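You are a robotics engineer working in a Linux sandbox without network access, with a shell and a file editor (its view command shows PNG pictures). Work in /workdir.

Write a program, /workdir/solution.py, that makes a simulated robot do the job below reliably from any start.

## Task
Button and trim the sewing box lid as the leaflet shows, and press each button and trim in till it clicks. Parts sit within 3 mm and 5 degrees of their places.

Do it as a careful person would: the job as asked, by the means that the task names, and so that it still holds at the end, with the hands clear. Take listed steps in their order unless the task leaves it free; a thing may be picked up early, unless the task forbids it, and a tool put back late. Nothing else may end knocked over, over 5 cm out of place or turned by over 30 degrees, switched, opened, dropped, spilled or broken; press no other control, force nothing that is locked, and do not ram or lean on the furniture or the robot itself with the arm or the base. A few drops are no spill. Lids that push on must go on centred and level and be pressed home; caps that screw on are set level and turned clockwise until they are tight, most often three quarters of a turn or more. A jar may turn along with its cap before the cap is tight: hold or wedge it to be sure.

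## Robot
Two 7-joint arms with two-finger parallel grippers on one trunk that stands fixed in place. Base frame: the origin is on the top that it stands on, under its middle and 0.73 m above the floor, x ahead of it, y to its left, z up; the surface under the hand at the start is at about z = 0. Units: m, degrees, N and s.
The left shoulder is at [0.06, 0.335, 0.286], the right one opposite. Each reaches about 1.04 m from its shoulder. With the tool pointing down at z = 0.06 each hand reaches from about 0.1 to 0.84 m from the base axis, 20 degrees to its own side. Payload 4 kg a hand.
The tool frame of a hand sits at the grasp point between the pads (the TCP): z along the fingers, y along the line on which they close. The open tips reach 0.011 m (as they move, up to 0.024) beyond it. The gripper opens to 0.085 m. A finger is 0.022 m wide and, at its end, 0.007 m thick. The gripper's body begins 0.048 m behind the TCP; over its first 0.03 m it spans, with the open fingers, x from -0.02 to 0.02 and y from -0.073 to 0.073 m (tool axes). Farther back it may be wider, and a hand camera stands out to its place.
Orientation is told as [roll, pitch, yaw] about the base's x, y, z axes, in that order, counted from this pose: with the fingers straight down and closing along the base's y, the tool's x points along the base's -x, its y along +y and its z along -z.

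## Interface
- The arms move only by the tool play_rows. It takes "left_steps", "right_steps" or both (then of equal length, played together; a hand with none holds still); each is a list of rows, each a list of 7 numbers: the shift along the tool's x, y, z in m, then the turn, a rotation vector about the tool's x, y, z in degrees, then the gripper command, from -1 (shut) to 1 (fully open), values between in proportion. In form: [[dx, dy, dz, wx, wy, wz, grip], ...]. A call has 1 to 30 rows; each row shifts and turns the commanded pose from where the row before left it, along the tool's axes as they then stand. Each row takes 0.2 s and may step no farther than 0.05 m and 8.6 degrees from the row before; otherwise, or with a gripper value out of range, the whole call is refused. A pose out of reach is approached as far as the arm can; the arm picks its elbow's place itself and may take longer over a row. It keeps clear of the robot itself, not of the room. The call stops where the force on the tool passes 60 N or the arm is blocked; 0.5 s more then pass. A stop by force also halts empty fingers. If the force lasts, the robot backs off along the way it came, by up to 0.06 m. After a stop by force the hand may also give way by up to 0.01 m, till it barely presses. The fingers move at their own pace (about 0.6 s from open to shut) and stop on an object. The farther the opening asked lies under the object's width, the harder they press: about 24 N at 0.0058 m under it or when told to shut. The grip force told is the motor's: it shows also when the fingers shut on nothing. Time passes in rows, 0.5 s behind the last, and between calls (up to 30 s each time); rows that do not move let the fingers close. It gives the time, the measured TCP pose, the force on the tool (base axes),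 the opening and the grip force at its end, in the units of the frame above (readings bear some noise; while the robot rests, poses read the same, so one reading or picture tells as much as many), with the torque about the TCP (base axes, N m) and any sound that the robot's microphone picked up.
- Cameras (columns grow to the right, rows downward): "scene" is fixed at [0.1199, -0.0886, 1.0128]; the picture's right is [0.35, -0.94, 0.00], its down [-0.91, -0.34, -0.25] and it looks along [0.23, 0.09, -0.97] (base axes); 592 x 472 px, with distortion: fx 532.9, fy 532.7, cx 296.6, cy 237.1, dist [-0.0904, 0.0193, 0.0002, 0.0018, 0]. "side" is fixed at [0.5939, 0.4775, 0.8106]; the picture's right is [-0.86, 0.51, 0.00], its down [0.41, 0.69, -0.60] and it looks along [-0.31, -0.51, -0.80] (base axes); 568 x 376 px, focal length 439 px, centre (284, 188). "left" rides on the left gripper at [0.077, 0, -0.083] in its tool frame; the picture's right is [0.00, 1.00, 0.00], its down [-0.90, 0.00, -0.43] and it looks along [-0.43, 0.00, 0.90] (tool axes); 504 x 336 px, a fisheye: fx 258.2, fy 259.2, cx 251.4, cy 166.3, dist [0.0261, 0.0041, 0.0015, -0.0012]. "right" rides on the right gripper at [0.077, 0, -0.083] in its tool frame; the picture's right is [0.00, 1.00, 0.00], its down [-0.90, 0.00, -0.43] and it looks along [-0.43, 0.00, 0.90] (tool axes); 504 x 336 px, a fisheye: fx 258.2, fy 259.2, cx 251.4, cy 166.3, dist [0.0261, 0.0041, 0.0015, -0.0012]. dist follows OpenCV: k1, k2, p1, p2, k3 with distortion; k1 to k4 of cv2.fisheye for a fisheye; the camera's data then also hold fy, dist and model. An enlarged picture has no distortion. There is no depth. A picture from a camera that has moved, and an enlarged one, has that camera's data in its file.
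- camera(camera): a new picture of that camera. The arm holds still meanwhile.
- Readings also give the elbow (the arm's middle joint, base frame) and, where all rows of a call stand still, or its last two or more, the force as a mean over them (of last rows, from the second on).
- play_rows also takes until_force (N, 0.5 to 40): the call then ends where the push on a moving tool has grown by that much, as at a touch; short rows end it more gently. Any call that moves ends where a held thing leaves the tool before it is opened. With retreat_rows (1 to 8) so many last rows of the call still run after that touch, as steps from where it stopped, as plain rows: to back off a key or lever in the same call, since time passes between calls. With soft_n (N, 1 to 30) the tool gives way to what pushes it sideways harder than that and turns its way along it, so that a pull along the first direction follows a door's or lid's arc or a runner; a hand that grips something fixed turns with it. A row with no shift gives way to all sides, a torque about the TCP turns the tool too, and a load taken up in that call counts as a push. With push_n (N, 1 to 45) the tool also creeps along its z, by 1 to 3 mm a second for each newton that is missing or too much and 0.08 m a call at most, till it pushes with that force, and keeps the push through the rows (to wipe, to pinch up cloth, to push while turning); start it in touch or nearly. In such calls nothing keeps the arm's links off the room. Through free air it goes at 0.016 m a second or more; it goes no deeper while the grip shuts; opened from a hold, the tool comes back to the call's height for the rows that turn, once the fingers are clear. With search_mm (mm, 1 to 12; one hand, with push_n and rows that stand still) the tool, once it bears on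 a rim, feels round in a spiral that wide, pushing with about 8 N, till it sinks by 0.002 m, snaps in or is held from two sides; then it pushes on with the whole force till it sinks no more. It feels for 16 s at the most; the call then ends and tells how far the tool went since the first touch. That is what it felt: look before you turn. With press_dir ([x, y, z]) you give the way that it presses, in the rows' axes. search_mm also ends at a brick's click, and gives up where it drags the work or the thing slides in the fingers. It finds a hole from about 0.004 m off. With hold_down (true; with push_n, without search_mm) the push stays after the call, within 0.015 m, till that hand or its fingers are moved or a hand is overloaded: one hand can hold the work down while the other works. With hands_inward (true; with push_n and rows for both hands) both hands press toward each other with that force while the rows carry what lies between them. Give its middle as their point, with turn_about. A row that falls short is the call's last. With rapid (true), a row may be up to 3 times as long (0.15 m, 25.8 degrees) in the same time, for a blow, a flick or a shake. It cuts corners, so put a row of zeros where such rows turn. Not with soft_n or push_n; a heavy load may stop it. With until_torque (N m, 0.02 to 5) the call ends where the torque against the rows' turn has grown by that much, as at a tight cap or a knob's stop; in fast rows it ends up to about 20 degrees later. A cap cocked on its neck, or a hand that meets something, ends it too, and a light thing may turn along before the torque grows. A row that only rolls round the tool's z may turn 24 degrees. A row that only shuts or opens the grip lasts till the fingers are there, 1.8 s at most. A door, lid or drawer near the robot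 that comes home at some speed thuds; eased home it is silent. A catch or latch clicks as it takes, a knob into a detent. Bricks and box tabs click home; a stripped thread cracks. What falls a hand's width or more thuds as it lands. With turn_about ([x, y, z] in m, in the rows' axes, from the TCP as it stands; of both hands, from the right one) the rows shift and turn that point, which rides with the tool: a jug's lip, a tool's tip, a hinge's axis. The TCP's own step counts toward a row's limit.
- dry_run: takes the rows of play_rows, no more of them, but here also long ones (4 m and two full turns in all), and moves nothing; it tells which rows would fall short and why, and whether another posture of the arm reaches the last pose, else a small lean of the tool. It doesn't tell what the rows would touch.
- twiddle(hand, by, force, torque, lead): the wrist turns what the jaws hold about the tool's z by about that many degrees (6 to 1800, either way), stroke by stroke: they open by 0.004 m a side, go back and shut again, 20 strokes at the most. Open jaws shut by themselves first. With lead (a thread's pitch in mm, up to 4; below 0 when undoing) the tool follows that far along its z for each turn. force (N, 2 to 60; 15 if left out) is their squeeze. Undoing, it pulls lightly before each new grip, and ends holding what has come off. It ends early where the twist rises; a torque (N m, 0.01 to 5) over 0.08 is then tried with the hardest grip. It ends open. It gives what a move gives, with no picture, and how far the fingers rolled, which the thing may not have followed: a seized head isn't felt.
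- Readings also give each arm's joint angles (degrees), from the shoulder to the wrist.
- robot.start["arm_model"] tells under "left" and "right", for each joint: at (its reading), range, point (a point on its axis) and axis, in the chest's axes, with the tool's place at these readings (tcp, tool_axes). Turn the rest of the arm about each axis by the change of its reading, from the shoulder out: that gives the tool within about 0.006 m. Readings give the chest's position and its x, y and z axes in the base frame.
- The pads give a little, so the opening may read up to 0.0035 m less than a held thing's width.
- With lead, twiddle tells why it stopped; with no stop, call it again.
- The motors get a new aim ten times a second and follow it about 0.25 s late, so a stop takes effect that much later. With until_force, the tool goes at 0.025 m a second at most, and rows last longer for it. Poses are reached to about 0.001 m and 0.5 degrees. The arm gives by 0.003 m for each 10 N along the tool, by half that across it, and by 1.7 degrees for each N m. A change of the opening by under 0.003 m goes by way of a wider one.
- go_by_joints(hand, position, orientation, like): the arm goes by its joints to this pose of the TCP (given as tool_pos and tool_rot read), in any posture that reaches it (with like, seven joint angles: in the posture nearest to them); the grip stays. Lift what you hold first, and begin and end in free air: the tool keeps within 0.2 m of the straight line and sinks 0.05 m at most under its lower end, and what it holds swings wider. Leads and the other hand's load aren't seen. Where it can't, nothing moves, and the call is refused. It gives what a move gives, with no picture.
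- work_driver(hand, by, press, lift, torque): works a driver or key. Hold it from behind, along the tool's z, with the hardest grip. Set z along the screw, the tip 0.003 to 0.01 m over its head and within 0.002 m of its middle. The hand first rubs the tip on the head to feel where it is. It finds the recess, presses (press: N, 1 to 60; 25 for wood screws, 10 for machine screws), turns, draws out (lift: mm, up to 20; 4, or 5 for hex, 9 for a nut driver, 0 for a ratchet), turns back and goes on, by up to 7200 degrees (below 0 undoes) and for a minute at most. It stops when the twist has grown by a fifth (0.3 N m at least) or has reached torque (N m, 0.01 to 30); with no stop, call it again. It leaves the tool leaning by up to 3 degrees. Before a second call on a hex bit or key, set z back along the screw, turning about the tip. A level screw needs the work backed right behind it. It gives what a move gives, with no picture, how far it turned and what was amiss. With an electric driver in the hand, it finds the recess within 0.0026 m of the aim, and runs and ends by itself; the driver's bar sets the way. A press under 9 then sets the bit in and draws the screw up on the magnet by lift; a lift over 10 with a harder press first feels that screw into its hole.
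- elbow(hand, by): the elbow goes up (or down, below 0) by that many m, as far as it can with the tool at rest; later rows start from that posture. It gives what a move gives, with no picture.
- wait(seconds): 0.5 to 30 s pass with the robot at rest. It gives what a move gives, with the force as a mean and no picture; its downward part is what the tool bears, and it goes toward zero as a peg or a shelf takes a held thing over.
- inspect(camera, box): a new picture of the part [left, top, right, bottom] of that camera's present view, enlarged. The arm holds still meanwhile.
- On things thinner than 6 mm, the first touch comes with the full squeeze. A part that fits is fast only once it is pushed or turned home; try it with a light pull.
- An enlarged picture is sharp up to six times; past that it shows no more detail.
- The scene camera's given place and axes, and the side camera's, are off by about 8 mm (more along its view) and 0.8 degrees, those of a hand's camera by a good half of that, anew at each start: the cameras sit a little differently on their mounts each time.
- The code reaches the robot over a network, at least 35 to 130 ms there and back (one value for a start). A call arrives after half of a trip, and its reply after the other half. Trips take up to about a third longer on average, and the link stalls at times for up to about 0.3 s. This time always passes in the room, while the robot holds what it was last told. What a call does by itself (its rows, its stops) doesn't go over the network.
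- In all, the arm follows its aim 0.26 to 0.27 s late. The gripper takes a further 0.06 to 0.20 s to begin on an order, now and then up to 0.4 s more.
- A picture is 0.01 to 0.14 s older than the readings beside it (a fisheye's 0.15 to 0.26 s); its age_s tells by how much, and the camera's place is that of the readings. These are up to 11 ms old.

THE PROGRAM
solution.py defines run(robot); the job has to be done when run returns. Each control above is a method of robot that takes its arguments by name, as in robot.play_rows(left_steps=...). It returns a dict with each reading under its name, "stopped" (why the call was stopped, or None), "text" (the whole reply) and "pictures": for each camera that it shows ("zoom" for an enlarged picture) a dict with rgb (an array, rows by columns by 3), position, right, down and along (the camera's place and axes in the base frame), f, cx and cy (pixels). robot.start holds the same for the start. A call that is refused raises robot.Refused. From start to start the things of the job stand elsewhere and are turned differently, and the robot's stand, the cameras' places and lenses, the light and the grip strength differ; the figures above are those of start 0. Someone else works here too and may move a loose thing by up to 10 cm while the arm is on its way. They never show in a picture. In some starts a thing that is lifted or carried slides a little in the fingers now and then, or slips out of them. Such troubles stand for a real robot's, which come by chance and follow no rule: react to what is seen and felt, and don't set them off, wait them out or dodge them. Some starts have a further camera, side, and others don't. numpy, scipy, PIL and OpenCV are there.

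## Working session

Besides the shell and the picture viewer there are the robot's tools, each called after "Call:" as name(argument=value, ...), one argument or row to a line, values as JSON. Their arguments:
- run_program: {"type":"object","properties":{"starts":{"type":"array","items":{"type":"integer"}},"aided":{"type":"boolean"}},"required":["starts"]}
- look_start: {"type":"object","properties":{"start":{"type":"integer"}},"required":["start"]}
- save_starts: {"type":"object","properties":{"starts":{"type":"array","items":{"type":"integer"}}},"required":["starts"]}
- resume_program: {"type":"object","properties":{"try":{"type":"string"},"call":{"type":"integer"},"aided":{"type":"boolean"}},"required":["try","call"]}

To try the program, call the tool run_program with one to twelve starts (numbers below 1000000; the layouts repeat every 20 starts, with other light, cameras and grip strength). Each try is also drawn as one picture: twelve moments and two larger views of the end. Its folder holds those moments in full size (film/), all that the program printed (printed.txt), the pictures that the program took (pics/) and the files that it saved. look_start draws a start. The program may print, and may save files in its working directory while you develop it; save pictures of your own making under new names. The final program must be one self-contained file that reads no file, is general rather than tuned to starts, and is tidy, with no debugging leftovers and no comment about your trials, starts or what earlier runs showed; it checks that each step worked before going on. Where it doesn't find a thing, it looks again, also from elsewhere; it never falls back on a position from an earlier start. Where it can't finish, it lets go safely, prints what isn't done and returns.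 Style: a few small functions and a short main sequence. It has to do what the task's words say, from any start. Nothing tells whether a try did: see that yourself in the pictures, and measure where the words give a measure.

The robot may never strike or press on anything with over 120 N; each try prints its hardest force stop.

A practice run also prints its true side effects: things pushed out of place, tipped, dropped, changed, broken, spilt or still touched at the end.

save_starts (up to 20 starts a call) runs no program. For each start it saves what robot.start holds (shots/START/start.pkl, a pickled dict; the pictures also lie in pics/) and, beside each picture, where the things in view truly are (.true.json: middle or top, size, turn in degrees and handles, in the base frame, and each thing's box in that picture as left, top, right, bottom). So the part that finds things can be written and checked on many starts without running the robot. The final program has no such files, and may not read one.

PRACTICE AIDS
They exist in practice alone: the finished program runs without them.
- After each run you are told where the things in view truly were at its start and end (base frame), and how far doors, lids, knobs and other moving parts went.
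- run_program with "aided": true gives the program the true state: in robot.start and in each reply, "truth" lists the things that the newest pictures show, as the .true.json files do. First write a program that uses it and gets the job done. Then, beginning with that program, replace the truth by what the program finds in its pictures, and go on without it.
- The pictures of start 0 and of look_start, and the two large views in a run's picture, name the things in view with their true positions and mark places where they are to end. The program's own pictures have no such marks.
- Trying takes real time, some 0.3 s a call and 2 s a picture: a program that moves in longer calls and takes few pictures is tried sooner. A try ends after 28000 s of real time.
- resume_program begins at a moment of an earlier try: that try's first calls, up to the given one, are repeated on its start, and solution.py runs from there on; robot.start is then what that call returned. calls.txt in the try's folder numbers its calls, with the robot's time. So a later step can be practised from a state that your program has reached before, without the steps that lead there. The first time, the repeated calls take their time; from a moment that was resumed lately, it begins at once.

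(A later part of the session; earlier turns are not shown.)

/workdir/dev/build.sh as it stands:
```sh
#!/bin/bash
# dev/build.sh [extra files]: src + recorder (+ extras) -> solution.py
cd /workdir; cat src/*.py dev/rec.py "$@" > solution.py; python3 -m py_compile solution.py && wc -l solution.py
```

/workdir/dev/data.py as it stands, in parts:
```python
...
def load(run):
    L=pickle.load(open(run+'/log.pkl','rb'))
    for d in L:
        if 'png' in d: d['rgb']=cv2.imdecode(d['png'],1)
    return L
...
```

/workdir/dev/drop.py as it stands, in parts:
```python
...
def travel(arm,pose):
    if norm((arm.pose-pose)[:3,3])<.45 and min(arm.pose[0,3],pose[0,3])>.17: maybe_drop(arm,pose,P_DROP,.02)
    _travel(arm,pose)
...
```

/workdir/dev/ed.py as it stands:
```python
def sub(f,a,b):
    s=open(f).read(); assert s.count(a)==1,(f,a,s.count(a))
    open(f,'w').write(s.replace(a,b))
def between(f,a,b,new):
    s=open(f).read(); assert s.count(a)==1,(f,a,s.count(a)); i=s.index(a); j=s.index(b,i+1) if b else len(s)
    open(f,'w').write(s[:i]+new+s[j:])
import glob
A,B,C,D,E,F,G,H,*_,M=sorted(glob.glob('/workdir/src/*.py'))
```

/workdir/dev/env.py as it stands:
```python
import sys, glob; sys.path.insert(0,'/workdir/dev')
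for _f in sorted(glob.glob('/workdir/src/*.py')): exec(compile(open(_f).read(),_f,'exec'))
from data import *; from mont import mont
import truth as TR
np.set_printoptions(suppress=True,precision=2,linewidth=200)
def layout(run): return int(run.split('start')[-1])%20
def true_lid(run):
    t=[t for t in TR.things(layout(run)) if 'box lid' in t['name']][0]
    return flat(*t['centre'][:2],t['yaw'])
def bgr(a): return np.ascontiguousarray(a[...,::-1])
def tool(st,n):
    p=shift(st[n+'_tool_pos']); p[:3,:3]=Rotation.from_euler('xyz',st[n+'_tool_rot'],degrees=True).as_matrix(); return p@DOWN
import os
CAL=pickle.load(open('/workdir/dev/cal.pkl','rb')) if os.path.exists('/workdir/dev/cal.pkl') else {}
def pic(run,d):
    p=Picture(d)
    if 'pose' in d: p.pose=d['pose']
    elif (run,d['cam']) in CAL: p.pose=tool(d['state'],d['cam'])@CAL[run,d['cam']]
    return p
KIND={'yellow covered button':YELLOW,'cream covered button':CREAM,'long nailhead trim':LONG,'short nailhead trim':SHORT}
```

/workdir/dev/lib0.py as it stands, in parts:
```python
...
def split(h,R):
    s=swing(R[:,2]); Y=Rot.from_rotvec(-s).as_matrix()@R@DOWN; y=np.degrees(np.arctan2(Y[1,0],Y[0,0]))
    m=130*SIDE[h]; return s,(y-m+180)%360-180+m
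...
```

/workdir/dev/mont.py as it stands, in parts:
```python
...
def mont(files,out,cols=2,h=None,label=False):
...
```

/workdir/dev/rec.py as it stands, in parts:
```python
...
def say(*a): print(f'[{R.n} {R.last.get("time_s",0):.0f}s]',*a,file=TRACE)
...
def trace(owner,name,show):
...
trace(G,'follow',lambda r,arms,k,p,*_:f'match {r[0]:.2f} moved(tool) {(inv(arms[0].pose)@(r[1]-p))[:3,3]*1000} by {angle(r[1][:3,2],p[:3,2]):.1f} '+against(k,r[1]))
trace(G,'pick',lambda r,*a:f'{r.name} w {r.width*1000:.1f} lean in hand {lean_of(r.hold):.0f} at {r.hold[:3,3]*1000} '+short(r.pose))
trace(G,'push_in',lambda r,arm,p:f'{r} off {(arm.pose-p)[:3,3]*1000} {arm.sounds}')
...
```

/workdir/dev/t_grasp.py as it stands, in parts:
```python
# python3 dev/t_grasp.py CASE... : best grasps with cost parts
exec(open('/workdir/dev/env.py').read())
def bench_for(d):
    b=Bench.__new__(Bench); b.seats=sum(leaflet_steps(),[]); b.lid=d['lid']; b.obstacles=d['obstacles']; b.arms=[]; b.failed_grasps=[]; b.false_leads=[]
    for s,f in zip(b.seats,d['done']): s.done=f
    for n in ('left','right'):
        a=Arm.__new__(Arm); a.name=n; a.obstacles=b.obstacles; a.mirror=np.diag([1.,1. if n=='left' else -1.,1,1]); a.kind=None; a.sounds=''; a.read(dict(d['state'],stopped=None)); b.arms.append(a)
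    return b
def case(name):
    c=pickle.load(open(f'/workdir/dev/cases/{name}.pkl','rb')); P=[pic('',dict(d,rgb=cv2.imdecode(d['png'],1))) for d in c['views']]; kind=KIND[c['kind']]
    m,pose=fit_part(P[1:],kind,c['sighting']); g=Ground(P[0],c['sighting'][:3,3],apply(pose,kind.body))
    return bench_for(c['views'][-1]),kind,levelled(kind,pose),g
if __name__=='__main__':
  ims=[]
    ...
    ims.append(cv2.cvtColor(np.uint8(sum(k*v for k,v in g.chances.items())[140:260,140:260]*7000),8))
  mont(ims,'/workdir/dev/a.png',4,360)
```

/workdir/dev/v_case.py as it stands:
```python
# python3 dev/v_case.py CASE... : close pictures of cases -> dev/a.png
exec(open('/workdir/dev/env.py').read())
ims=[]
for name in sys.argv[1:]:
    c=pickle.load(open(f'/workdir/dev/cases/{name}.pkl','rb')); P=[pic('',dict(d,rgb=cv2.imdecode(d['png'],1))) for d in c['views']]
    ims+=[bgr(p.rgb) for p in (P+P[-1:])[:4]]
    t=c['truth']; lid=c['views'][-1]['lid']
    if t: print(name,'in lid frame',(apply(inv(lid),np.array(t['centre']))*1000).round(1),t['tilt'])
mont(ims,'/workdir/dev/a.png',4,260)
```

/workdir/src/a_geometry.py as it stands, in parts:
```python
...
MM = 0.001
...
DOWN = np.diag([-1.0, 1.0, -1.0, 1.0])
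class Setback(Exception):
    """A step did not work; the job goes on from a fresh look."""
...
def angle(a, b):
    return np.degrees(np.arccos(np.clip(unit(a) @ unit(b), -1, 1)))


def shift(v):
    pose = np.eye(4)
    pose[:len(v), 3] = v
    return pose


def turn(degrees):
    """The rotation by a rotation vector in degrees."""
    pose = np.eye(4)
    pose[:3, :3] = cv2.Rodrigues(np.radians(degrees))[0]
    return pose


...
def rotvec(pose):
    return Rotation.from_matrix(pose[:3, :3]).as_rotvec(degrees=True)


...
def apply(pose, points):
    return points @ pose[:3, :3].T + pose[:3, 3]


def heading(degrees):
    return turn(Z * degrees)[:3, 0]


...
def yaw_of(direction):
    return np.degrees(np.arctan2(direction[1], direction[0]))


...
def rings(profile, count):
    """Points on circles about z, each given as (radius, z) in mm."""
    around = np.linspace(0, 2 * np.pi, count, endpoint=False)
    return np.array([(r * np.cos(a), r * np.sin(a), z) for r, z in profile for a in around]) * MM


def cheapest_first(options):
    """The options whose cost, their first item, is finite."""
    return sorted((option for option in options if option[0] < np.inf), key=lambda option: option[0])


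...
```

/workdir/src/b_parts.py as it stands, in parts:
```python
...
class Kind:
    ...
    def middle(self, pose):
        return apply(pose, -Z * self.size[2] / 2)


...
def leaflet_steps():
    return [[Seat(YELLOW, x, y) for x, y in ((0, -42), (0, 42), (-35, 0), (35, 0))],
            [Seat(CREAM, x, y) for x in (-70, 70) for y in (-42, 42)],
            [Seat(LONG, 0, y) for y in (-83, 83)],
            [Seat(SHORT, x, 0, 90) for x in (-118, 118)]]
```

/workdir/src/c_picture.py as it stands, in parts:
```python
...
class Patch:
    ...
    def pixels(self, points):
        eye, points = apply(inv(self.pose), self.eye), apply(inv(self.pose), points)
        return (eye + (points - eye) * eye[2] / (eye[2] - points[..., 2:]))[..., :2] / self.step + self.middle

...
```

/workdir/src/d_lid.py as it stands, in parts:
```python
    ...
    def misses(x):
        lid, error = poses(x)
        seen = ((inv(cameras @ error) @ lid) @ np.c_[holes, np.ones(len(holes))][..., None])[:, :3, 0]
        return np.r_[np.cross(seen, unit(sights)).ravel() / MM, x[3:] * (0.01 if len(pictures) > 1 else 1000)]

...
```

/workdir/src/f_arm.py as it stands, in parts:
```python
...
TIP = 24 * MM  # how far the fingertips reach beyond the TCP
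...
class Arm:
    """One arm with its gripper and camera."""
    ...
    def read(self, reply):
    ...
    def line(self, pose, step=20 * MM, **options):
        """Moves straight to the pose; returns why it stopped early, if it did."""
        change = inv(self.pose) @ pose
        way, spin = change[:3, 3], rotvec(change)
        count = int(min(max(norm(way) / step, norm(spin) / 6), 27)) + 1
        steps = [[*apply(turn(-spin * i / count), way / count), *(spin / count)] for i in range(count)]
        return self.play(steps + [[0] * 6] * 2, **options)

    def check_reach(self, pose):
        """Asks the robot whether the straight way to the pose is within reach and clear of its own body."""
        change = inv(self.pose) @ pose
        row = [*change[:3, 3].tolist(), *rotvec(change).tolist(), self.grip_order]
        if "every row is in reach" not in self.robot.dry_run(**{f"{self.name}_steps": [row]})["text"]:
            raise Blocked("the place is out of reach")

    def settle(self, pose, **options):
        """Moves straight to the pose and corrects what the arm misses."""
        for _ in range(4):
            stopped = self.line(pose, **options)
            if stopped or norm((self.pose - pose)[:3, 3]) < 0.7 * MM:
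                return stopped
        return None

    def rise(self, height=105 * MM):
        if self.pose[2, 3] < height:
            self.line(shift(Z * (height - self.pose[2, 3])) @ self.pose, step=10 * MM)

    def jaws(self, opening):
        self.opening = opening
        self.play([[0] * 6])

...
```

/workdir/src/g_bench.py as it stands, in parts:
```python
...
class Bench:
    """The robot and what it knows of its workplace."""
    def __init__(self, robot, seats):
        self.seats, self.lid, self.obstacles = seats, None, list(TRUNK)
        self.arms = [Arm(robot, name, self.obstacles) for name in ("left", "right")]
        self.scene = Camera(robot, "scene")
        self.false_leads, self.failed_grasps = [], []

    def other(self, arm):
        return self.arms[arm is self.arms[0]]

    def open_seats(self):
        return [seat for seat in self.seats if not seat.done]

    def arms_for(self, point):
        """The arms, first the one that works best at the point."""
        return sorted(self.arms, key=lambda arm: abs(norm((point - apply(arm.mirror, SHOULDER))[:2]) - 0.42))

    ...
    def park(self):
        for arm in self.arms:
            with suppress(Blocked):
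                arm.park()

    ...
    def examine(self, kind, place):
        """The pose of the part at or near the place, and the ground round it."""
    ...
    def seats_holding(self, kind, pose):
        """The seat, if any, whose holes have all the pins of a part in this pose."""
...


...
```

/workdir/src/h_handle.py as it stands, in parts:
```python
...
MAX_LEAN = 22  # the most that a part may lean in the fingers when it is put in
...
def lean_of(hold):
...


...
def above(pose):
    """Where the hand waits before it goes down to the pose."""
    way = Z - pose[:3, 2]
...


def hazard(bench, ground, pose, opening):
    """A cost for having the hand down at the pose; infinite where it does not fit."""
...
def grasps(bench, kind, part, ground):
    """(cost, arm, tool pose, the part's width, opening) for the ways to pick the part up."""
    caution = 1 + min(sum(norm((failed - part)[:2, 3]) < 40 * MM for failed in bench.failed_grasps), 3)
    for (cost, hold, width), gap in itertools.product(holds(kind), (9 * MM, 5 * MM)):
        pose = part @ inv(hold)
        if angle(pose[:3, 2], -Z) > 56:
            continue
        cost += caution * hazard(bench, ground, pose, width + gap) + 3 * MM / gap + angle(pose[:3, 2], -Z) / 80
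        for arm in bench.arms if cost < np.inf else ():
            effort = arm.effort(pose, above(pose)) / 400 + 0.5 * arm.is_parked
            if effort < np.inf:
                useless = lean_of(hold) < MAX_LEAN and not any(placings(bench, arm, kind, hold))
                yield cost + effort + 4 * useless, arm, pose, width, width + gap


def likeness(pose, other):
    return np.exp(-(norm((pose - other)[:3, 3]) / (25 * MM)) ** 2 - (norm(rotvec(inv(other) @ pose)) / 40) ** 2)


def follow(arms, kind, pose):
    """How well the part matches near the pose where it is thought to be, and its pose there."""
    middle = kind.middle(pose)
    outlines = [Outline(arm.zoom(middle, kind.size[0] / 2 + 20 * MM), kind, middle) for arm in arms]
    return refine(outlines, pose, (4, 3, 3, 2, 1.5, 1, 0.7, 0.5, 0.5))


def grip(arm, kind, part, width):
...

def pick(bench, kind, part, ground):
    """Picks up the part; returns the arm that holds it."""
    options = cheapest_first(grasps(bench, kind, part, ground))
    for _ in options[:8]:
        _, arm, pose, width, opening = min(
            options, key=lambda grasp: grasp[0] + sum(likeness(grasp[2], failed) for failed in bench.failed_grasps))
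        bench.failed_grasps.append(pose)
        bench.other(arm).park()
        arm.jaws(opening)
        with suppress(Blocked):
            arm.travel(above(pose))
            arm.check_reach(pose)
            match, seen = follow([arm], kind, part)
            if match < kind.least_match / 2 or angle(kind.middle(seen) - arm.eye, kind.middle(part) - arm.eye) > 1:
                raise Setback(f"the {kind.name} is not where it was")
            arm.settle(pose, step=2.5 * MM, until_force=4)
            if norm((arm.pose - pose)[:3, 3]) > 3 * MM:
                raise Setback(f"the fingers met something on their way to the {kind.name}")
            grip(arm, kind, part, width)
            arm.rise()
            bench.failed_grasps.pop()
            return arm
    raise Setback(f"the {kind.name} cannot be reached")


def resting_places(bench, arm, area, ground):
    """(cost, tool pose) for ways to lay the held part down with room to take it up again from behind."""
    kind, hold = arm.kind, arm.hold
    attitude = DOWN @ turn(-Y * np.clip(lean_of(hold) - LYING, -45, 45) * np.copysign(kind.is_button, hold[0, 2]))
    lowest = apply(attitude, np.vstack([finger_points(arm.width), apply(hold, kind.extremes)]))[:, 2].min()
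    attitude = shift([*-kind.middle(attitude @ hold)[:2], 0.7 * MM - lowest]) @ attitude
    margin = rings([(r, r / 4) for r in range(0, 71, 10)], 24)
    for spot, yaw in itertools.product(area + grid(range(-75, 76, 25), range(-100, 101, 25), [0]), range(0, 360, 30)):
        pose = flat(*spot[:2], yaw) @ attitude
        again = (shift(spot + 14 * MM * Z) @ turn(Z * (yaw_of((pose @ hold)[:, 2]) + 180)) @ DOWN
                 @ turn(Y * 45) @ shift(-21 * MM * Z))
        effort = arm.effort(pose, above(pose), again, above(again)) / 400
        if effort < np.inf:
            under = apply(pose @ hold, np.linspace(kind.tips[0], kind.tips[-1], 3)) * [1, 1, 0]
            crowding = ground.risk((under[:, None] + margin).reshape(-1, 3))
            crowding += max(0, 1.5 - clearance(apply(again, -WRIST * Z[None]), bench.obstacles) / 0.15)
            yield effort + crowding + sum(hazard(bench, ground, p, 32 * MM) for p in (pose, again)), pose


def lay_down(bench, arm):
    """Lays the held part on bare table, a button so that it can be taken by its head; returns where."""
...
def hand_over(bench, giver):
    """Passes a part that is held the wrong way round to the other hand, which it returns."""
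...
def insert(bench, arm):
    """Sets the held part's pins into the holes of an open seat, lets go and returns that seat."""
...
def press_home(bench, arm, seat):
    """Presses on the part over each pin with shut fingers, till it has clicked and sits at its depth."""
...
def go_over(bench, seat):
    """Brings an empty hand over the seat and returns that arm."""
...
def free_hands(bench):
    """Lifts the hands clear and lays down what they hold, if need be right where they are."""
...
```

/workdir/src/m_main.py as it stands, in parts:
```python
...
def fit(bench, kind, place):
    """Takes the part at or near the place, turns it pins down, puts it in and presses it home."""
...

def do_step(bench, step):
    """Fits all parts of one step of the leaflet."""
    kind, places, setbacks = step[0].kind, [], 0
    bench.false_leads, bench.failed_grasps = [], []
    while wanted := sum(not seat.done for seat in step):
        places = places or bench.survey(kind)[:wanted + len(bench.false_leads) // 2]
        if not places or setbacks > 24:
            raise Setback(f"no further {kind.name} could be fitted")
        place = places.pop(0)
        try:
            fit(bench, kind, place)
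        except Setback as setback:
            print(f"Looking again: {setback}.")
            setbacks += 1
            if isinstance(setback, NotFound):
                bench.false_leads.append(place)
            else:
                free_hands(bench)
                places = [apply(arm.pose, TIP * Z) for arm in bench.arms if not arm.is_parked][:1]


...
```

```bash
cd /workdir && cp -r src dev/src_019 && cat > /tmp/e.py <<'E'
exec(open('dev/ed.py').read())
sub(G,'''    def arms_for(self, point):''','''    def misses_at(self, part):
        return sum(norm((miss - part)[:2, 3]) < 40 * MM for miss, _ in self.misses)

    def arms_for(self, point):''')
sub(G,'self.false_leads, self.failed_grasps = [], []','''self.false_leads = []  # places where a closer look showed no part
        self.misses = []  # a part's pose and a tool pose that did not get it''')
sub(M,'bench.false_leads, bench.failed_grasps = [], []','bench.false_leads, bench.misses = [], []')
sub(H,'''    caution = 1 + min(sum(norm((failed - part)[:2, 3]) < 40 * MM for failed in bench.failed_grasps), 3)
''','''    caution = 1 + min(bench.misses_at(part), 3)
''')
between(H,'def likeness(','def follow(','''def fresh_tries(bench, part, options):
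    """A few cheap options (cost, arm, tool pose, ...) that are unlike the misses so far; each is noted as a miss."""
    def likeness(pose, other):
        return np.exp(-(norm((pose - other)[:3, 3]) / (25 * MM)) ** 2 - (norm(rotvec(inv(other) @ pose)) / 40) ** 2)

    options = cheapest_first(options)
    for _ in options[:8]:
        _, arm, pose, *rest = min(options, key=lambda o: o[0] + sum(likeness(o[2], miss) for _, miss in bench.misses))
        bench.misses.append((part, pose))
        bench.other(arm).park()
        yield arm, pose, *rest


''')
between(H,'def pick(','def resting_places(','''def pick(bench, kind, part, ground):
    """Picks up the part; returns the arm that holds it, or None if no hand fits round it."""
    for arm, pose, width, opening in fresh_tries(bench, part, grasps(bench, kind, part, ground)):
        arm.jaws(opening)
        with suppress(Blocked):
            arm.travel(above(pose))
            arm.check_reach(pose)
            match, seen = follow([arm], kind, part)
            if match < kind.least_match / 2 or angle(kind.middle(seen) - arm.eye, kind.middle(part) - arm.eye) > 1:
                raise Setback(f"the {kind.name} is not where it was")
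            arm.settle(pose, step=2.5 * MM, until_force=4)
            if norm((arm.pose - pose)[:3, 3]) > 3 * MM:
                raise Setback(f"the fingers met something on their way to the {kind.name}")
            grip(arm, kind, part, width)
            arm.rise()
            bench.misses.pop()
            return arm
    return None


def drags(bench, kind, part, ground):
    """(cost, arm, tool pose at the end, way) for drawing the part into the open under the shut fingertips."""
    spine = kind.middle(part) + np.outer(np.unique(np.linspace(*kind.tips[[0, -1], 0], 5)), part[:3, 0])
    crest = spine + Z * (apply(part, kind.body)[:, 2].max() - spine[:, 2].max())
    core, margin = ((spine[:, None] * [1, 1, 0] + rings([(r, 5)], 12)).reshape(-1, 3) for r in (5, 25))
    shares, square = np.linspace(0, 1, 5), yaw_of(bench.lid[:, 0])
    for azimuth in range(0, 360, 15):
        way = 45 * MM * heading(square + azimuth)
        cost = sum(ground.risk(core + way * share) for share in shares) + ground.risk(margin + way) / 2
        for spot, aside, yaw in itertools.product(crest, (0, -6 * MM, 6 * MM), range(0, 360, 90)):
            start = shift(spot + TIP * Z) @ turn(Z * (square + yaw)) @ DOWN @ shift(aside * X)
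            risk = np.mean([hazard(bench, ground, shift(way * share) @ start, 0) for share in shares[::2]])
            for arm in bench.arms if risk < np.inf else ():
                effort = arm.effort(start, above(start), shift(way) @ start) / 400 + 0.5 * arm.is_parked
                yield cost + risk + effort + abs(aside) / (20 * MM), arm, shift(way) @ start, way


def drag(bench, kind, part, ground):
    """Draws a part out of a tight place with a light press; returns where it should then be."""
    for arm, end, way in fresh_tries(bench, part, drags(bench, kind, part, ground)):
        start = shift(-way) @ end
        arm.jaws(0)
        with suppress(Blocked):
            arm.travel(above(start))
            arm.check_reach(start)
            arm.settle(shift(-3 * MM * Z) @ start, step=2.5 * MM, until_force=2)
            arm.line(shift(way) @ arm.pose, step=2.5 * MM, push_n=3)
            arm.rise()
            return kind.middle(part) + way
    raise Setback(f"the {kind.name} cannot be reached")


''')
between(M,'    for _ in range(4):\n        part, ground','def do_step','''    for _ in range(6):
        part, ground = bench.examine(kind, place)
        for seat in bench.seats_holding(kind, part):
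            if seat.kind is kind:
                return press_home(bench, go_over(bench, seat), seat)
        arm = bench.misses_at(part) % 3 < 2 and pick(bench, kind, part, ground)
        if not arm:
            place = drag(bench, kind, part, ground)
            continue
        if lean_of(arm.hold) > (150 if kind.is_button else MAX_LEAN):
            arm = hand_over(bench, arm)
        if lean_of(arm.hold) < MAX_LEAN:
            return press_home(bench, arm, insert(bench, arm))
        place = lay_down(bench, arm)
    raise Setback(f"the {kind.name} cannot be taken the right way up")


''')
sub('dev/rec.py',"trace(G,'pick',lambda r,*a:f'","trace(G,'drag',lambda r,b,k,p,g:f'SETBACK way {(r-k.middle(p))*1000} lid-frame {(inv(b.lid)[:3,:3]@(r-k.middle(p)))*1000}')\ntrace(G,'pick',lambda r,*a:r and f'")
sub('dev/t_grasp.py','b.failed_grasps=[]','b.misses=[]')
E
python3 /tmp/e.py; grep -n "failed_grasps" src/* dev/*.py | head; cat > dev/t_drag.py <<'E'
import time
src=open('/workdir/dev/t_grasp.py').read(); exec(src[:src.index("if __name__")])
ims=[]
for name in sys.argv[1:]:
    b,kind,part,g=case(name); t=time.time(); O=cheapest_first(drags(b,kind,part,g)); print(name,len(O),round(time.time()-t,1),'part in lid',apply(inv(b.lid),kind.middle(part))*1000,'axis',(inv(b.lid)@part)[:3,2]); seen=set()
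    for cost,arm,end,way in O:
        key=tuple(way.round(4))
        if key in seen: continue
        seen.add(key); print(f' {cost:.2f} {arm.name} way {inv(b.lid)[:3,:3]@way*1000} start {apply(inv(b.lid),end[:3,3]-way)*1000} yaw {yaw_of((inv(b.lid)@end)[:,0]):.0f}')
        if len(seen)>3: break
    im=cv2.cvtColor(np.uint8(sum(k*v for k,v in g.chances.items())*7000),8)
    if O:
        s,e=(np.int32(g.patch.pixels((O[0][2][:3,3]-O[0][3]*k)*[1,1,0]+.012*Z)) for k in (1,0)); cv2.arrowedLine(im,tuple(map(int,s)),tuple(map(int,e)),(0,0,255),1)
    ims.append(im[80:320,80:320])
mont(ims,'/workdir/dev/a.png',4,300)
E
python3 dev/t_drag.py 019_start81_543 019_start88_281 019_start87_717 019_start96_215
```

```text
019_start81_543 272 0.5 part in lid [143.91  65.22  10.82] axis [0.26 0.97 0.02]
 3.28 left way [-0. 45.  0.] start [143.91  65.22  45.71] yaw 90
 3.48 left way [11.65 43.47  0.  ] start [143.91  65.22  45.71] yaw 90
 4.35 left way [22.5  38.97  0.  ] start [143.91  65.22  45.71] yaw 90
 4.56 left way [ 11.65 -43.47   0.  ] start [143.91  65.22  45.71] yaw 90
019_start88_281 198 0.4 part in lid [  86.25 -105.67   10.14] axis [ 0.71 -0.7  -0.01]
 0.47 right way [ 38.97 -22.5    0.  ] start [  86.25 -105.67   44.97] yaw -0
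 0.60 right way [ 31.82 -31.82   0.  ] start [  86.25 -105.67   44.97] yaw -0
 0.73 right way [ 22.5  -38.97   0.  ] start [  86.25 -105.67   44.97] yaw -0
 0.77 right way [ 43.47 -11.65   0.  ] start [  86.25 -105.67   44.97] yaw -0
019_start87_717 1330 2.8 part in lid [-148.68    0.37    6.29] axis [ 1.   -0.04  0.  ]
 3.80 right way [ -0. -45.   0.] start [-150.91  -49.58   37.42] yaw -90
 3.99 right way [ 0. 45.  0.] start [-148.68    0.37   37.33] yaw -90
 6.65 right way [11.65 43.47  0.  ] start [-156.91  -49.58   37.42] yaw 180
 6.82 right way [ 11.65 -43.47   0.  ] start [-156.91  -49.58   37.42] yaw 180
019_start96_215 412 0.6 part in lid [141.55 -40.73  15.49] axis [-0.61  0.09  0.79]
 2.05 left way [ -0. -45.   0.] start [141.55 -40.73  50.65] yaw -90
 2.77 left way [ 0. 45.  0.] start [141.55 -40.73  50.65] yaw -90
 5.14 left way [ 11.65 -43.47   0.  ] start [141.55 -40.73  50.65] yaw -90
 5.74 left way [11.65 43.47  0.  ] start [141.55 -40.73  50.65] yaw -90
```

View /workdir/dev/a.png

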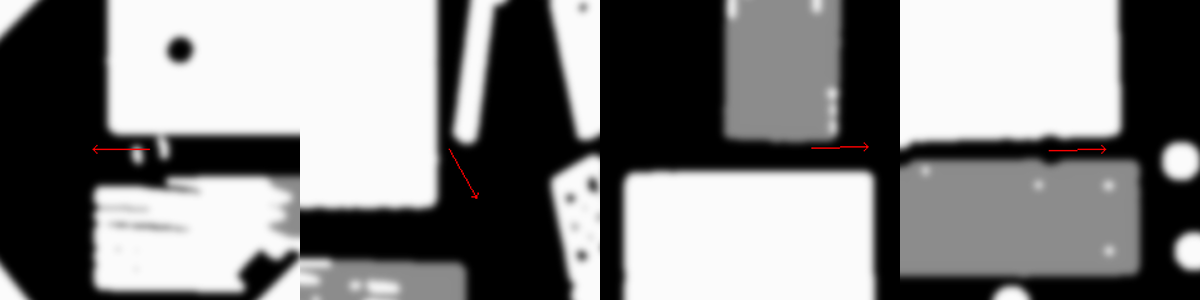

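```bash
cd /workdir && cat > dev/res.py <<'E'
# python3 dev/res.py RUN:CALL ... -> dev/_res.py : resumes with the Bench state of that moment and fits one part
exec(open('/workdir/dev/env.py').read())
import base64
S={}
for a in sys.argv[1:]:
    run,call=a.split(':'); L=[d for d in pickle.load(open(f'/workdir/runs/{run}/log.pkl','rb')) if d['call']<=int(call)]
    d=L[-1]; st=dict(lid=d['lid'].tolist(),done=d['done'],obstacles=[o.tolist() for o in d['obstacles']])
    for n in ('left','right'):
        e=[q for q in L if q['cam']==n][-1]; arm=Arm.__new__(Arm); arm.name=n; arm.kind=None; arm.sounds=''; arm.read(dict(e['state'],stopped=None)); st[n]=(inv(arm.pose)@e['pose']).tolist()
    st['scene']=[q for q in L if q['cam']=='scene'][-1]['pose'].tolist()
    c=pickle.load(open(f'/workdir/dev/cases/{run}_{call}.pkl','rb')); st['place']=c['sighting'][:3,3].tolist()
    t=d['state']['time_s']; S[t]=st
    print(a,[l.split()[0] for l in open(f'/workdir/runs/{run}/calls.txt') if abs(float(l.split()[1])-t)<.3 and 'inspect' in l])
open('/workdir/dev/_res.py','w').write(f'''
STATES={S!r}
def main(r):
    steps=leaflet_steps(); b=Bench(r,sum(steps,[])); st=STATES[min(STATES,key=lambda t:abs(t-r.last['time_s']))]
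    b.lid=np.array(st['lid']); b.obstacles[:]=map(np.array,st['obstacles']); b.scene.view.pose=np.array(st['scene'])
    for a in b.arms: a.mount=np.array(st[a.name]); a.opening=a.width
    for s,f in zip(b.seats,st['done']): s.done=f
    kind=b.open_seats()[0].kind; place=np.array(st['place'])
    for _ in range(5):
        try: fit(b,kind,place); break
        except Setback as e: say('fit SETBACK',e); free_hands(b); place=[apply(a.pose,TIP*Z) for a in b.arms if not a.is_parked][0]
''')
E
python3 dev/res.py 019_start81:286 019_start88:90 019_start87:717 019_start96:215; dev/build.sh; OMP_NUM_THREADS=1 timeout 400 python3 dev/mock.py 1 105 | tail -3; dev/build.sh dev/_res.py
```

```text
019_start81:286 ['286']
019_start88:90 ['90']
019_start87:717 ['716']
019_start96:215 ['215']
1422 solution.py
1 12 seated 433 calls 22 s | All buttons and trims are pressed home. 
105 12 seated 382 calls 30 s | All buttons and trims are pressed home. 
1433 solution.py
```

Call:
resume_program(
  try="019_start88",
  call=90,
  aided=true,
)

```text
start 88: the program ran to its end; ended at 464 s after 193 calls; force stops 0; side effects: none; picture: runs/020_start88/film.png
truly, at the start (base frame, m): tufted sewing box lid middle [0.356, -0.125, 0.019], turned -90.0 degrees; cream covered button middle [0.229, 0.067, 0.014], turned 139.0 degrees; yellow covered button middle [0.485, 0.184, 0.014], turned 75.0 degrees; cream covered button middle [0.222, -0.083, 0.014], turned -128.0 degrees; cream covered button middle [0.312, 0.029, 0.014], turned -174.0 degrees; yellow covered button middle [0.153, 0.04, 0.014], turned -40.0 degrees; cream covered button middle [0.346, 0.183, 0.014], turned -73.0 degrees; yellow covered button middle [0.49, -0.008, 0.014], turned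 126.0 degrees; yellow covered button middle [0.435, 0.2, 0.014], turned 166.0 degrees; long nailhead trim middle [0.49, -0.17, 0.01], turned 97.0 degrees; long nailhead trim middle [0.358, -0.378, 0.017], turned -1.0 degrees; short nailhead trim middle [0.359, -0.338, 0.017], turned -91.0 degrees; short nailhead trim middle [0.358, -0.418, 0.017], turned -91.0 degrees; tufted lid leaflet middle [0.625, -0.14, 0.133], turned -90.0 degrees; trim rest middle [0.359, -0.358, 0.008], turned -91.0 degrees; button block middle [0.367, 0.096, 0.01], turned -88.0 degrees
truly, at the end (base frame, m): tufted sewing box lid middle [0.356, -0.125, 0.019], turned -90.0 degrees; cream covered button middle [0.229, 0.067, 0.014], turned 139.0 degrees; yellow covered button middle [0.485, 0.184, 0.014], turned 75.0 degrees; cream covered button middle [0.222, -0.083, 0.014], turned -128.0 degrees; cream covered button middle [0.312, 0.029, 0.014], turned -174.0 degrees; yellow covered button middle [0.153, 0.04, 0.014], turned -40.0 degrees; cream covered button middle [0.346, 0.183, 0.014], turned -73.0 degrees; yellow covered button middle [0.171, -0.18, 0.008], turned -26.0 degrees; yellow covered button middle [0.435, 0.2, 0.014], turned 166.0 degrees; long nailhead trim middle [0.49, -0.17, 0.01], turned 97.0 degrees; long nailhead trim middle [0.358, -0.378, 0.017], turned -1.0 degrees; short nailhead trim middle [0.359, -0.338, 0.017], turned -91.0 degrees; short nailhead trim middle [0.358, -0.418, 0.017], turned -91.0 degrees; trim rest middle [0.359, -0.358, 0.008], turned -91.0 degrees; blue remnant middle [0.31, -0.56, 0.013], its own corners [[0.208, -0.478, 0.005], [0.234, -0.64, 0.001], [0.364, -0.65, 0.001], [0.371, -0.481, 0.001]], 38% lying open; button block middle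 [0.367, 0.096, 0.01], turned -88.0 degrees
```

Call:
resume_program(
  try="019_start96",
  call=215,
  aided=true,
)

```text
start 96: the program ran to its end; ended at 693 s after 175 calls; force stops 0; side effects: none; picture: runs/021_start96/film.png
truly, at the start (base frame, m): tufted sewing box lid middle [0.35, -0.058, 0.019], turned -91.0 degrees; cream covered button middle [0.505, 0.16, 0.014], turned 137.0 degrees; yellow covered button middle [0.162, 0.156, 0.014], turned 102.0 degrees; cream covered button middle [0.363, 0.202, 0.014], turned -98.0 degrees; cream covered button middle [0.495, 0.09, 0.014], turned -86.0 degrees; yellow covered button middle [0.505, 0.289, 0.014], turned -20.0 degrees; cream covered button middle [0.156, -0.049, 0.014], turned -48.0 degrees; yellow covered button middle [0.209, 0.076, 0.014], turned 102.0 degrees; yellow covered button middle [0.424, 0.216, 0.014], turned -88.0 degrees; long nailhead trim middle [0.376, -0.238, 0.017], turned 7.0 degrees; long nailhead trim middle [0.386, -0.317, 0.017], turned 7.0 degrees; short nailhead trim middle [0.381, -0.277, 0.017], turned -83.0 degrees; short nailhead trim middle [0.419, -0.409, 0.01], turned -99.0 degrees; trim rest middle [0.384, -0.297, 0.008], turned -83.0 degrees; red remnant middle [0.506, -0.509, 0.013], its own corners [[0.443, -0.448, 0.001], [0.416, -0.566, 0.003], [0.566, -0.594, 0.001], [0.598, -0.436, 0.009]], 39% lying open; button block middle [0.356, 0.135, 0.01], turned -90.0 degrees
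truly, at the end (base frame, m): tufted sewing box lid middle [0.35, -0.059, 0.019], turned -92.0 degrees; cream covered button middle [0.505, 0.16, 0.014], turned 137.0 degrees; yellow covered button middle [0.351, -0.024, 0.028], turned 102.0 degrees; cream covered button middle [0.363, 0.202, 0.014], turned -98.0 degrees; cream covered button middle [0.522, 0.069, 0.014], turned -143.0 degrees; yellow covered button middle [0.505, 0.289, 0.014], turned -20.0 degrees; cream covered button middle [0.156, -0.049, 0.014], turned -48.0 degrees; yellow covered button middle [0.308, -0.058, 0.028], turned -39.0 degrees; yellow covered button middle [0.392, -0.06, 0.028], turned -12.0 degrees; long nailhead trim middle [0.376, -0.238, 0.017], turned 7.0 degrees; long nailhead trim middle [0.386, -0.317, 0.017], turned 7.0 degrees; short nailhead trim middle [0.381, -0.277, 0.017], turned -83.0 degrees; short nailhead trim middle [0.419, -0.409, 0.01], turned -99.0 degrees; button block middle [0.383, 0.135, 0.01], turned -87.0 degrees; tufted lid leaflet middle [0.628, -0.101, 0.133], turned -91.0 degrees; trim rest middle [0.384, -0.297, 0.008], turned -83.0 degrees
```

```bash
cd /workdir; cut -c1-170 runs/02[01]_*/trace.txt | head -90
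```

```text
[16 170s] fit_part yellow button n3 match 0.43 [467.5 -33.4  10.3] tilt 89.4 err [ 0.5 -0.4  0.3] true tilt 90
[16 170s] pick None
[20 183s]     right stop: in row 23 (right hand): force as w | heard None [462.1 -38.1  44.7] F [0.1, -0.5, 0.4] w 0.0
[22 190s] drag SETBACK way [22.4 39.   0. ] lid-frame [ 39.  -22.5   0. ]
[34 208s] fit_part yellow button n3 match 0.20 [479.3  -9.5  11.9] tilt 86.8 err [ 6.3 -3.5  0.9] true tilt 90
[39 222s] follow match 0.50 moved(tool) [-1.9  1.7  1. ] by 1.8 [477.1  -9.9  10.3] tilt 85.9 err [ 4.1 -3.9 -0.7] true tilt 90
[43 234s] pick left w 21.6 lean in hand 40 at [-2.5 -0.  23.5] [476.2   7.  103.8] lean 49 yaw 133
[54 258s] lay_down [ 170.1 -180.     9.5]
[65 269s] fit_part yellow button n3 match 0.16 [ 177.4 -191.1    7.3] tilt 86.3 err [-5.6 -4.1 -2.7] true tilt 90
[65 269s] examine SETBACK what lies there is no loose yellow button
[65 269s] fit SETBACK what lies there is no loose yellow button
[79 285s] fit_part yellow button n3 match 0.22 [ 176.6 -189.2    9.1] tilt 90.1 err [-6.4 -2.2 -0.9] true tilt 90
[84 293s] follow match 0.61 moved(tool) [ 0.5  0.4 -1. ] by 1.1 [ 176.5 -188.8   10.3] tilt 91.2 err [-6.5 -1.8  0.3] true tilt 90
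[88 305s] pick left w 20.8 lean in hand 70 at [ 4.9 -0.  21.5] [ 189.8 -190.5  105.5] lean 20 yaw -5
[99 326s] lay_down [ 178.  -180.     7.8]
[110 338s] fit_part yellow button n3 match 0.20 [ 170.5 -186.9    5.8] tilt 47.1 err [-1.5 -6.9 -2.2] true tilt 57
[115 348s] follow match 0.65 moved(tool) [ 5.5  5.  -1.2] by 8.7 [ 165.8 -182.1    9.4] tilt 55.8 err [-6.2 -2.1  1.4] true tilt 57
[115 348s] pick SETBACK the yellow button is not where it was
[115 348s] fit SETBACK the yellow button is not where it was
[127 360s] fit_part yellow button n3 match 0.29 [ 164.5 -181.8    7.5] tilt 57.8 err [-7.5 -1.8 -0.5] true tilt 57
[133 375s] follow match -0.17 moved(tool) [-0.3  0.7 -0.1] by 0.8 [ 164.3 -182.5    7.8] tilt 57.6 err [-7.7 -2.5 -0.2] true tilt 57
[133 375s] pick SETBACK the yellow button is not where it was
[133 375s] fit SETBACK the yellow button is not where it was
[145 388s] fit_part yellow button n3 match 0.29 [ 177.5 -186.     4.4] tilt 56.0 err [ 5.5 -6.  -3.6] true tilt 57
[149 399s]     left stop: in row 23 (left hand): force as wa | heard None [ 183.5 -185.4   43.6] F [1.3, -0.9, -0.4] w 0.0002
[151 407s] drag SETBACK way [22.4 39.   0. ] lid-frame [ 39.  -22.5   0. ]
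[165 420s] fit_part yellow button n3 match 0.25 [ 173.6 -187.1    3.7] tilt 57.8 err [ 2.6 -7.1 -4.3] true tilt 58
[170 431s] follow match -0.39 moved(tool) [ 2.9 -0.4  0.7] by 15.0 [ 171.  -187.4    5.5] tilt 71.9 err [ 0.  -7.4 -2.5] true tilt 58
[170 431s] pick SETBACK the yellow button is not where it was
[170 431s] fit SETBACK the yellow button is not where it was
[186 447s] fit_part yellow button n3 match 0.29 [ 164.1 -182.4    7.1] tilt 57.8 err [-6.9 -2.4 -0.9] true tilt 58
[192 463s] follow match -0.18 moved(tool) [0.3 1.8 0.1] by 2.3 [ 164.3 -184.2    6.8] tilt 57.9 err [-6.7 -4.2 -1.2] true tilt 58
[192 463s] pick SETBACK the yellow button is not where it was
[192 463s] fit SETBACK the yellow button is not where it was
[193 464s] END cpu 31.589634984
[16 391s] fit_part yellow button n3 match 0.33 [392.8  78.2  20.9] tilt 141.7 err [-0.2  0.2  0.9] true tilt 141
[21 401s] follow match 0.32 moved(tool) [ 1.4 -0.2 -2.3] by 11.4 [392.1  80.2  22.3] tilt 130.4 err [-0.9  2.2  2.3] true tilt 141
[22 406s]     left stop: in row 21 (left hand): force as wa | heard None [387.1  98.5  48.6] F [-0.1, 0.8, 0.8] w 0.0309
[22 406s] pick SETBACK the fingers met something on their way to the yellow button
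[22 406s] fit SETBACK the fingers met something on their way to the yellow button
[34 421s] fit_part yellow button n3 match 0.38 [393.1  78.   20.8] tilt 141.9 err [0.1 0.  0.8] true tilt 141
[40 442s] follow match 0.56 moved(tool) [-0.4  0.1  1. ] by 0.5 [393.2  78.   19.7] tilt 142.0 err [ 0.2  0.  -0.3] true tilt 141
[41 448s]     right stop: in row 22 (right hand): force as w | heard None [389.1  97.9  48.5] F [0.0, -0.6, 0.3] w 0.0309
[41 448s] pick SETBACK the fingers met something on their way to the yellow button
[41 448s] fit SETBACK the fingers met something on their way to the yellow button
[54 468s] fit_part yellow button n3 match 0.39 [393.   78.1  20.4] tilt 141.9 err [-0.   0.1  0.4] true tilt 142
[59 481s]     left stop: in row 2 (left hand): force as was | heard None [393.9  82.4  47.6] F [-0.5, 0.6, 0.8] w 0.0
[61 488s] drag SETBACK way [45.  -1.1  0. ] lid-frame [ -0. -45.   0.]
[75 501s] fit_part yellow button n3 match 0.31 [394.6  79.3  15. ] tilt 144.0 err [-0.4  0.3  1. ] true tilt 142
[75 501s] pick None
[79 515s]     left stop: in row 23 (left hand): force as wa | heard None [391.9  89.   43.7] F [-0.6, 0.2, 2.2] w 0.0
[81 522s] drag SETBACK way [45.  -1.1  0. ] lid-frame [ -0. -45.   0.]
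[95 535s] fit_part yellow button n3 match 0.33 [393.8  79.6  15. ] tilt 151.0 err [-0.2  0.6 -0. ] true tilt 150
[95 535s] pick None
[99 554s]     left stop: in row 22 (left hand): force as wa | heard None [392.3  88.4  43.8] F [-0.6, 0.3, 0.9] w 0.0
[101 561s] drag SETBACK way [45.  -1.1  0. ] lid-frame [ -0. -45.   0.]
[115 576s] fit_part yellow button n3 match 0.24 [391.8  82.1  14.1] tilt 178.0 err [-0.2  0.1  0.1] true tilt 180
[119 590s]     left stop: in row 20 (left hand): force as wa | heard None [392.   88.5  50.8] F [0.2, -0.1, 1.3] w 0.0
[121 597s] drag SETBACK way [45.  -1.1  0. ] lid-frame [ -0. -45.   0.]
[135 610s] fit_part yellow button n3 match 0.23 [391.1  81.1  14.1] tilt 179.3 err [0.1 0.1 0.1] true tilt 180
[140 617s] follow match 0.37 moved(tool) [ 0.1 -0.   0.3] by 1.1 [391.   81.1  13.9] tilt 178.9 err [ 0.   0.1 -0.1] true tilt 180
[141 622s]     left stop: in row 24 (left hand): force as wa | heard None [390.7  83.3  42.8] F [-0.2, -0.5, -0.2] w 0.0128
[143 626s] pick left w 4.1 lean in hand 170 at [-7.3  0.  28.3] [390.1  82.4 105.6] lean 10 yaw -90
[154 645s] follow match 0.16 moved(tool) [-0.8  0.3  4. ] by 18.9 [397.9  -7.6 220.3] tilt 108.6 err [ 0.9 -3.6  0.3] true tilt 90
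[160 663s] hand_over right w 21.4 at [-0.4 -0.  25.1]
[164 672s] sees_hole True
[168 681s] push_in True off [0.1 0.6 7.8] 
[170 684s] insert [  0. -42.] [392.7 -59.   86.1] lean 0 yaw -91
[173 690s]     right stop: in row 19 (right hand): force as w | heard snap [391.2 -59.5  65. ] F [-0.1, -0.7, -0.3] w 0.0002
[175 693s] press_home DONE yellow button snap
[175 693s] END cpu 25.282522456
```

```bash
cd /workdir; for s in 80 85; do echo == $s; grep -A3 "INJECTED" runs/019_start$s/trace.txt | grep "INJECTED\|fit_part\|examine" | cut -c1-120; done; python3 - <<'E'
import glob,re,numpy as np
# real and injected drops: next true place
for f in sorted(glob.glob('/workdir/runs/01[0459]_*/trace.txt')):
    L=open(f).read().split('\n')
    for i,l in enumerate(L):
        if 'slipped' in l and 'slipped' not in L[i-1]:
            prev=[p for p in L[:i] if ' pick ' in p and 'lean in hand' in p][-1]
            nxt=[p for p in L[i:] if 'fit_part' in p][:1]
            print(f.split('/')[-2], l.split(']')[1][:22],'| pick',re.findall(r'\[[^\]]*\]',prev)[2], '| next', nxt and re.findall(r'\[[^\]]*\]',nxt[0])[1], nxt and nxt[0].split()[-1], 'trim' if 'trim' in l else '')
E
```

```text
== 80
[147 258s] INJECTED DROP SETBACK yellow button
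[161 281s] fit_part yellow button n3 match 0.48 [344.2 -33.1  42.1] tilt 179.6 err [ 0.2 -0.1  0.1] true tilt 180
[170 299s] INJECTED DROP SETBACK yellow button
[185 314s] fit_part yellow button n3 match 0.59 [323.7 -85.4  48.3] tilt 157.5 err [-0.3  0.6  0.3] true tilt 157
[212 374s] INJECTED DROP SETBACK yellow button
[225 396s] fit_part yellow button n3 match -0.06 [337.5 -41.9  23.6] tilt 25.6 err [44.5 26.1 -4.4] true tilt 0
[225 396s] examine SETBACK what lies there is no loose yellow button
[303 551s] INJECTED DROP SETBACK yellow button
[315 566s] fit_part yellow button n3 match -0.07 [374.2 -74.5  19. ] tilt 16.3 err [40.2 30.5 -9. ] true tilt 0
[315 566s] examine SETBACK what lies there is no loose yellow button
[345 618s] INJECTED DROP SETBACK yellow button
[361 643s] fit_part yellow button n3 match 0.56 [ 231.7 -250.3   13.7] tilt 179.1 err [-0.3 -0.3 -0.3] true tilt 180
[430 783s] INJECTED DROP SETBACK yellow button
[446 803s] fit_part yellow button n3 match 0.41 [ 187.3 -111.7   10.9] tilt 88.1 err [ 0.3  0.3 -0.1] true tilt 90
[486 890s] INJECTED DROP SETBACK yellow button
[502 907s] fit_part yellow button n3 match 0.56 [ 145.2 -119.7   13.4] tilt 179.1 err [ 0.2  0.3 -0.6] true tilt 180
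[529 967s] INJECTED DROP SETBACK yellow button
[541 982s] fit_part yellow button n3 match -0.07 [379.7 -77.9  22.8] tilt 24.5 err [45.7 27.1 -5.2] true tilt 0
== 85
[201 362s] INJECTED DROP SETBACK yellow button
[216 381s] fit_part yellow button n3 match 0.48 [432.9 -22.5  11.6] tilt 96.3 err [-0.1 -0.5  0.6] true tilt 96
[226 403s] INJECTED DROP SETBACK yellow button
[244 424s] fit_part yellow button n3 match 0.41 [ 328.2 -158.2   41.2] tilt 70.9 err [ 0.2 -0.2  0.2] true tilt 72
[253 442s] INJECTED DROP SETBACK yellow button
[270 472s] fit_part yellow button n3 match 0.47 [ 293.4 -165.3   44.2] tilt 115.3 err [ 0.4 -0.3  0.2] true tilt 113
010_start18  travel SETBACK the sh | pick [ 354.5 -464.8  105.5] | next [ 355.7 -384.9   15.9] 0 trim
010_start4  pick SETBACK the yell | pick [221.7  22.4 105.9] | next [518.6 153.6  13.5] 0 
014_start43  insert SETBACK the ye | pick [501.8  45.7 105.2] | next [ 392.2 -171.1   15.5] 0 
014_start43  pick SETBACK the crea | pick [177.9 -19.2 105.5] | next [551.7  43.3  13.2] 0 
014_start43  pick SETBACK the long | pick [ 123.4 -169.4  104.8] | next [ 365.8 -424.1   15.9] 0 trim
014_start50  lay_down SETBACK the  | pick [114.  150.4 103.9] | next [188.2  57.3  13.8] 180 
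014_start52  insert SETBACK the ye | pick [502.6 119.8 105.2] | next [ 330.9 -165.9   42.8] 92 
014_start53  pick SETBACK the long | pick [ 378.9 -327.9  105.9] | next [ 378.3 -249.5   16.5] 0 trim
015_start72  insert SETBACK the ye | pick [504.5 120.1 104.4] | next [528.6  70.8  13.7] 0 
015_start72  pick SETBACK the yell | pick [528.7  71.4 106.4] | next [300.9 -31.2  13.8] 180 
015_start76  insert SETBACK the ye | pick [161.2 155.3 105.1] | next [307.5   5.9  23. ] 0 
015_start77  pick SETBACK the long | pick [ 370.9 -320.7  105.4] | next [ 375.2 -241.6   16.1] 0 trim
015_start77  insert SETBACK the sh | pick [ 372.8 -281.1  105.9] | next [ 408.4 -253.6   24.6] 180 trim
019_start80  insert SETBACK the ye | pick [592.7 163.8 104.4] | next [344.2 -33.1  42.1] 180 
019_start80  hand_over SETBACK the | pick [344.5 -33.6 105.7] | next [323.7 -85.4  48.3] 157 
019_start80  insert SETBACK the ye | pick [320.7 -95.4 105.4] | next [337.5 -41.9  23.6] 0 
019_start80  insert SETBACK the ye | pick [517.5  71.3 104.9] | next [374.2 -74.5  19. ] 0 
019_start80  hand_over SETBACK the | pick [ 317.3 -268.6  105.1] | next [ 231.7 -250.3   13.7] 180 
019_start80  hand_over SETBACK the | pick [ 231.4 -249.8  105.3] | next [ 233.3 -230.7   11.2] 90 
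019_start80  insert SETBACK the ye | pick [ 178.3 -136.   105.5] | next [ 187.3 -111.7   10.9] 90 
019_start80  insert SETBACK the ye | pick [ 177.1 -187.3  105.1] | next [ 145.2 -119.7   13.4] 180 
019_start80  insert SETBACK the ye | pick [ 145.2 -120.   105. ] | next [379.7 -77.9  22.8] 0 
019_start81  insert SETBACK the ye | pick [497.    2.2 105.2] | next [ 392.  -132.9   49.9] 170 
019_start81  insert SETBACK the cr | pick [223.4  17.3 104.4] | next [285.3 -29.3  11.1] 90 
019_start81  insert SETBACK the cr | pick [ 503.1 -201.5  105.1] | next [ 315.9 -100.9   36.7] 75 
019_start81  insert SETBACK the cr | pick [124.2 -95.8 104.4] | next [ 398.8 -247.2   41.6] 167 
019_start85  insert SETBACK the ye | pick [ 105.2 -241.2  106. ] | next [432.9 -22.5  11.6] 96 
019_start85  lay_down SETBACK the  | pick [431.8 -25.2 105.9] | next [ 328.2 -158.2   41.2] 72 
019_start85  lay_down SETBACK the  | pick [ 334.2 -160.8  104.6] | next [ 293.4 -165.3   44.2] 113 
019_start87  insert SETBACK the cr | pick [ 75.9  49.  105.3] | next [485.5 -31.1   8.1] 57 
019_start87  insert SETBACK the lo | pick [ 382.8 -249.7  103.9] | next [ 381.6 -244.6   15.5] 0 trim
019_start87  insert SETBACK the sh | pick [ 382.6 -289.6  104.7] | next [ 356.9 -218.9    6.1] 90 trim
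019_start88  insert SETBACK the ye | pick [490.9  -7.7 105.9] | next [467.4 -33.7  10.7] 90 
019_start93  insert SETBACK the ye | pick [184.5 145.8 105.5] | next [352.4  76.3  14.2] 180 
019_start93  insert SETBACK the cr | pick [440.5 221.6 103.9] | next [ 270.8 -171.1   39.7] 180 
019_start93  insert SETBACK the cr | pick [ 482.8 -152.4  104.5] | next [490.2 -10.8  13. ] 0 
019_start96  insert SETBACK the ye | pick [210.3  76.7 105. ] | next [242.6  53.5  13.7] 180 
019_start96  insert SETBACK the ye | pick [424.  216.4 105.5] | next [393.2  78.   20.9] 141 
```

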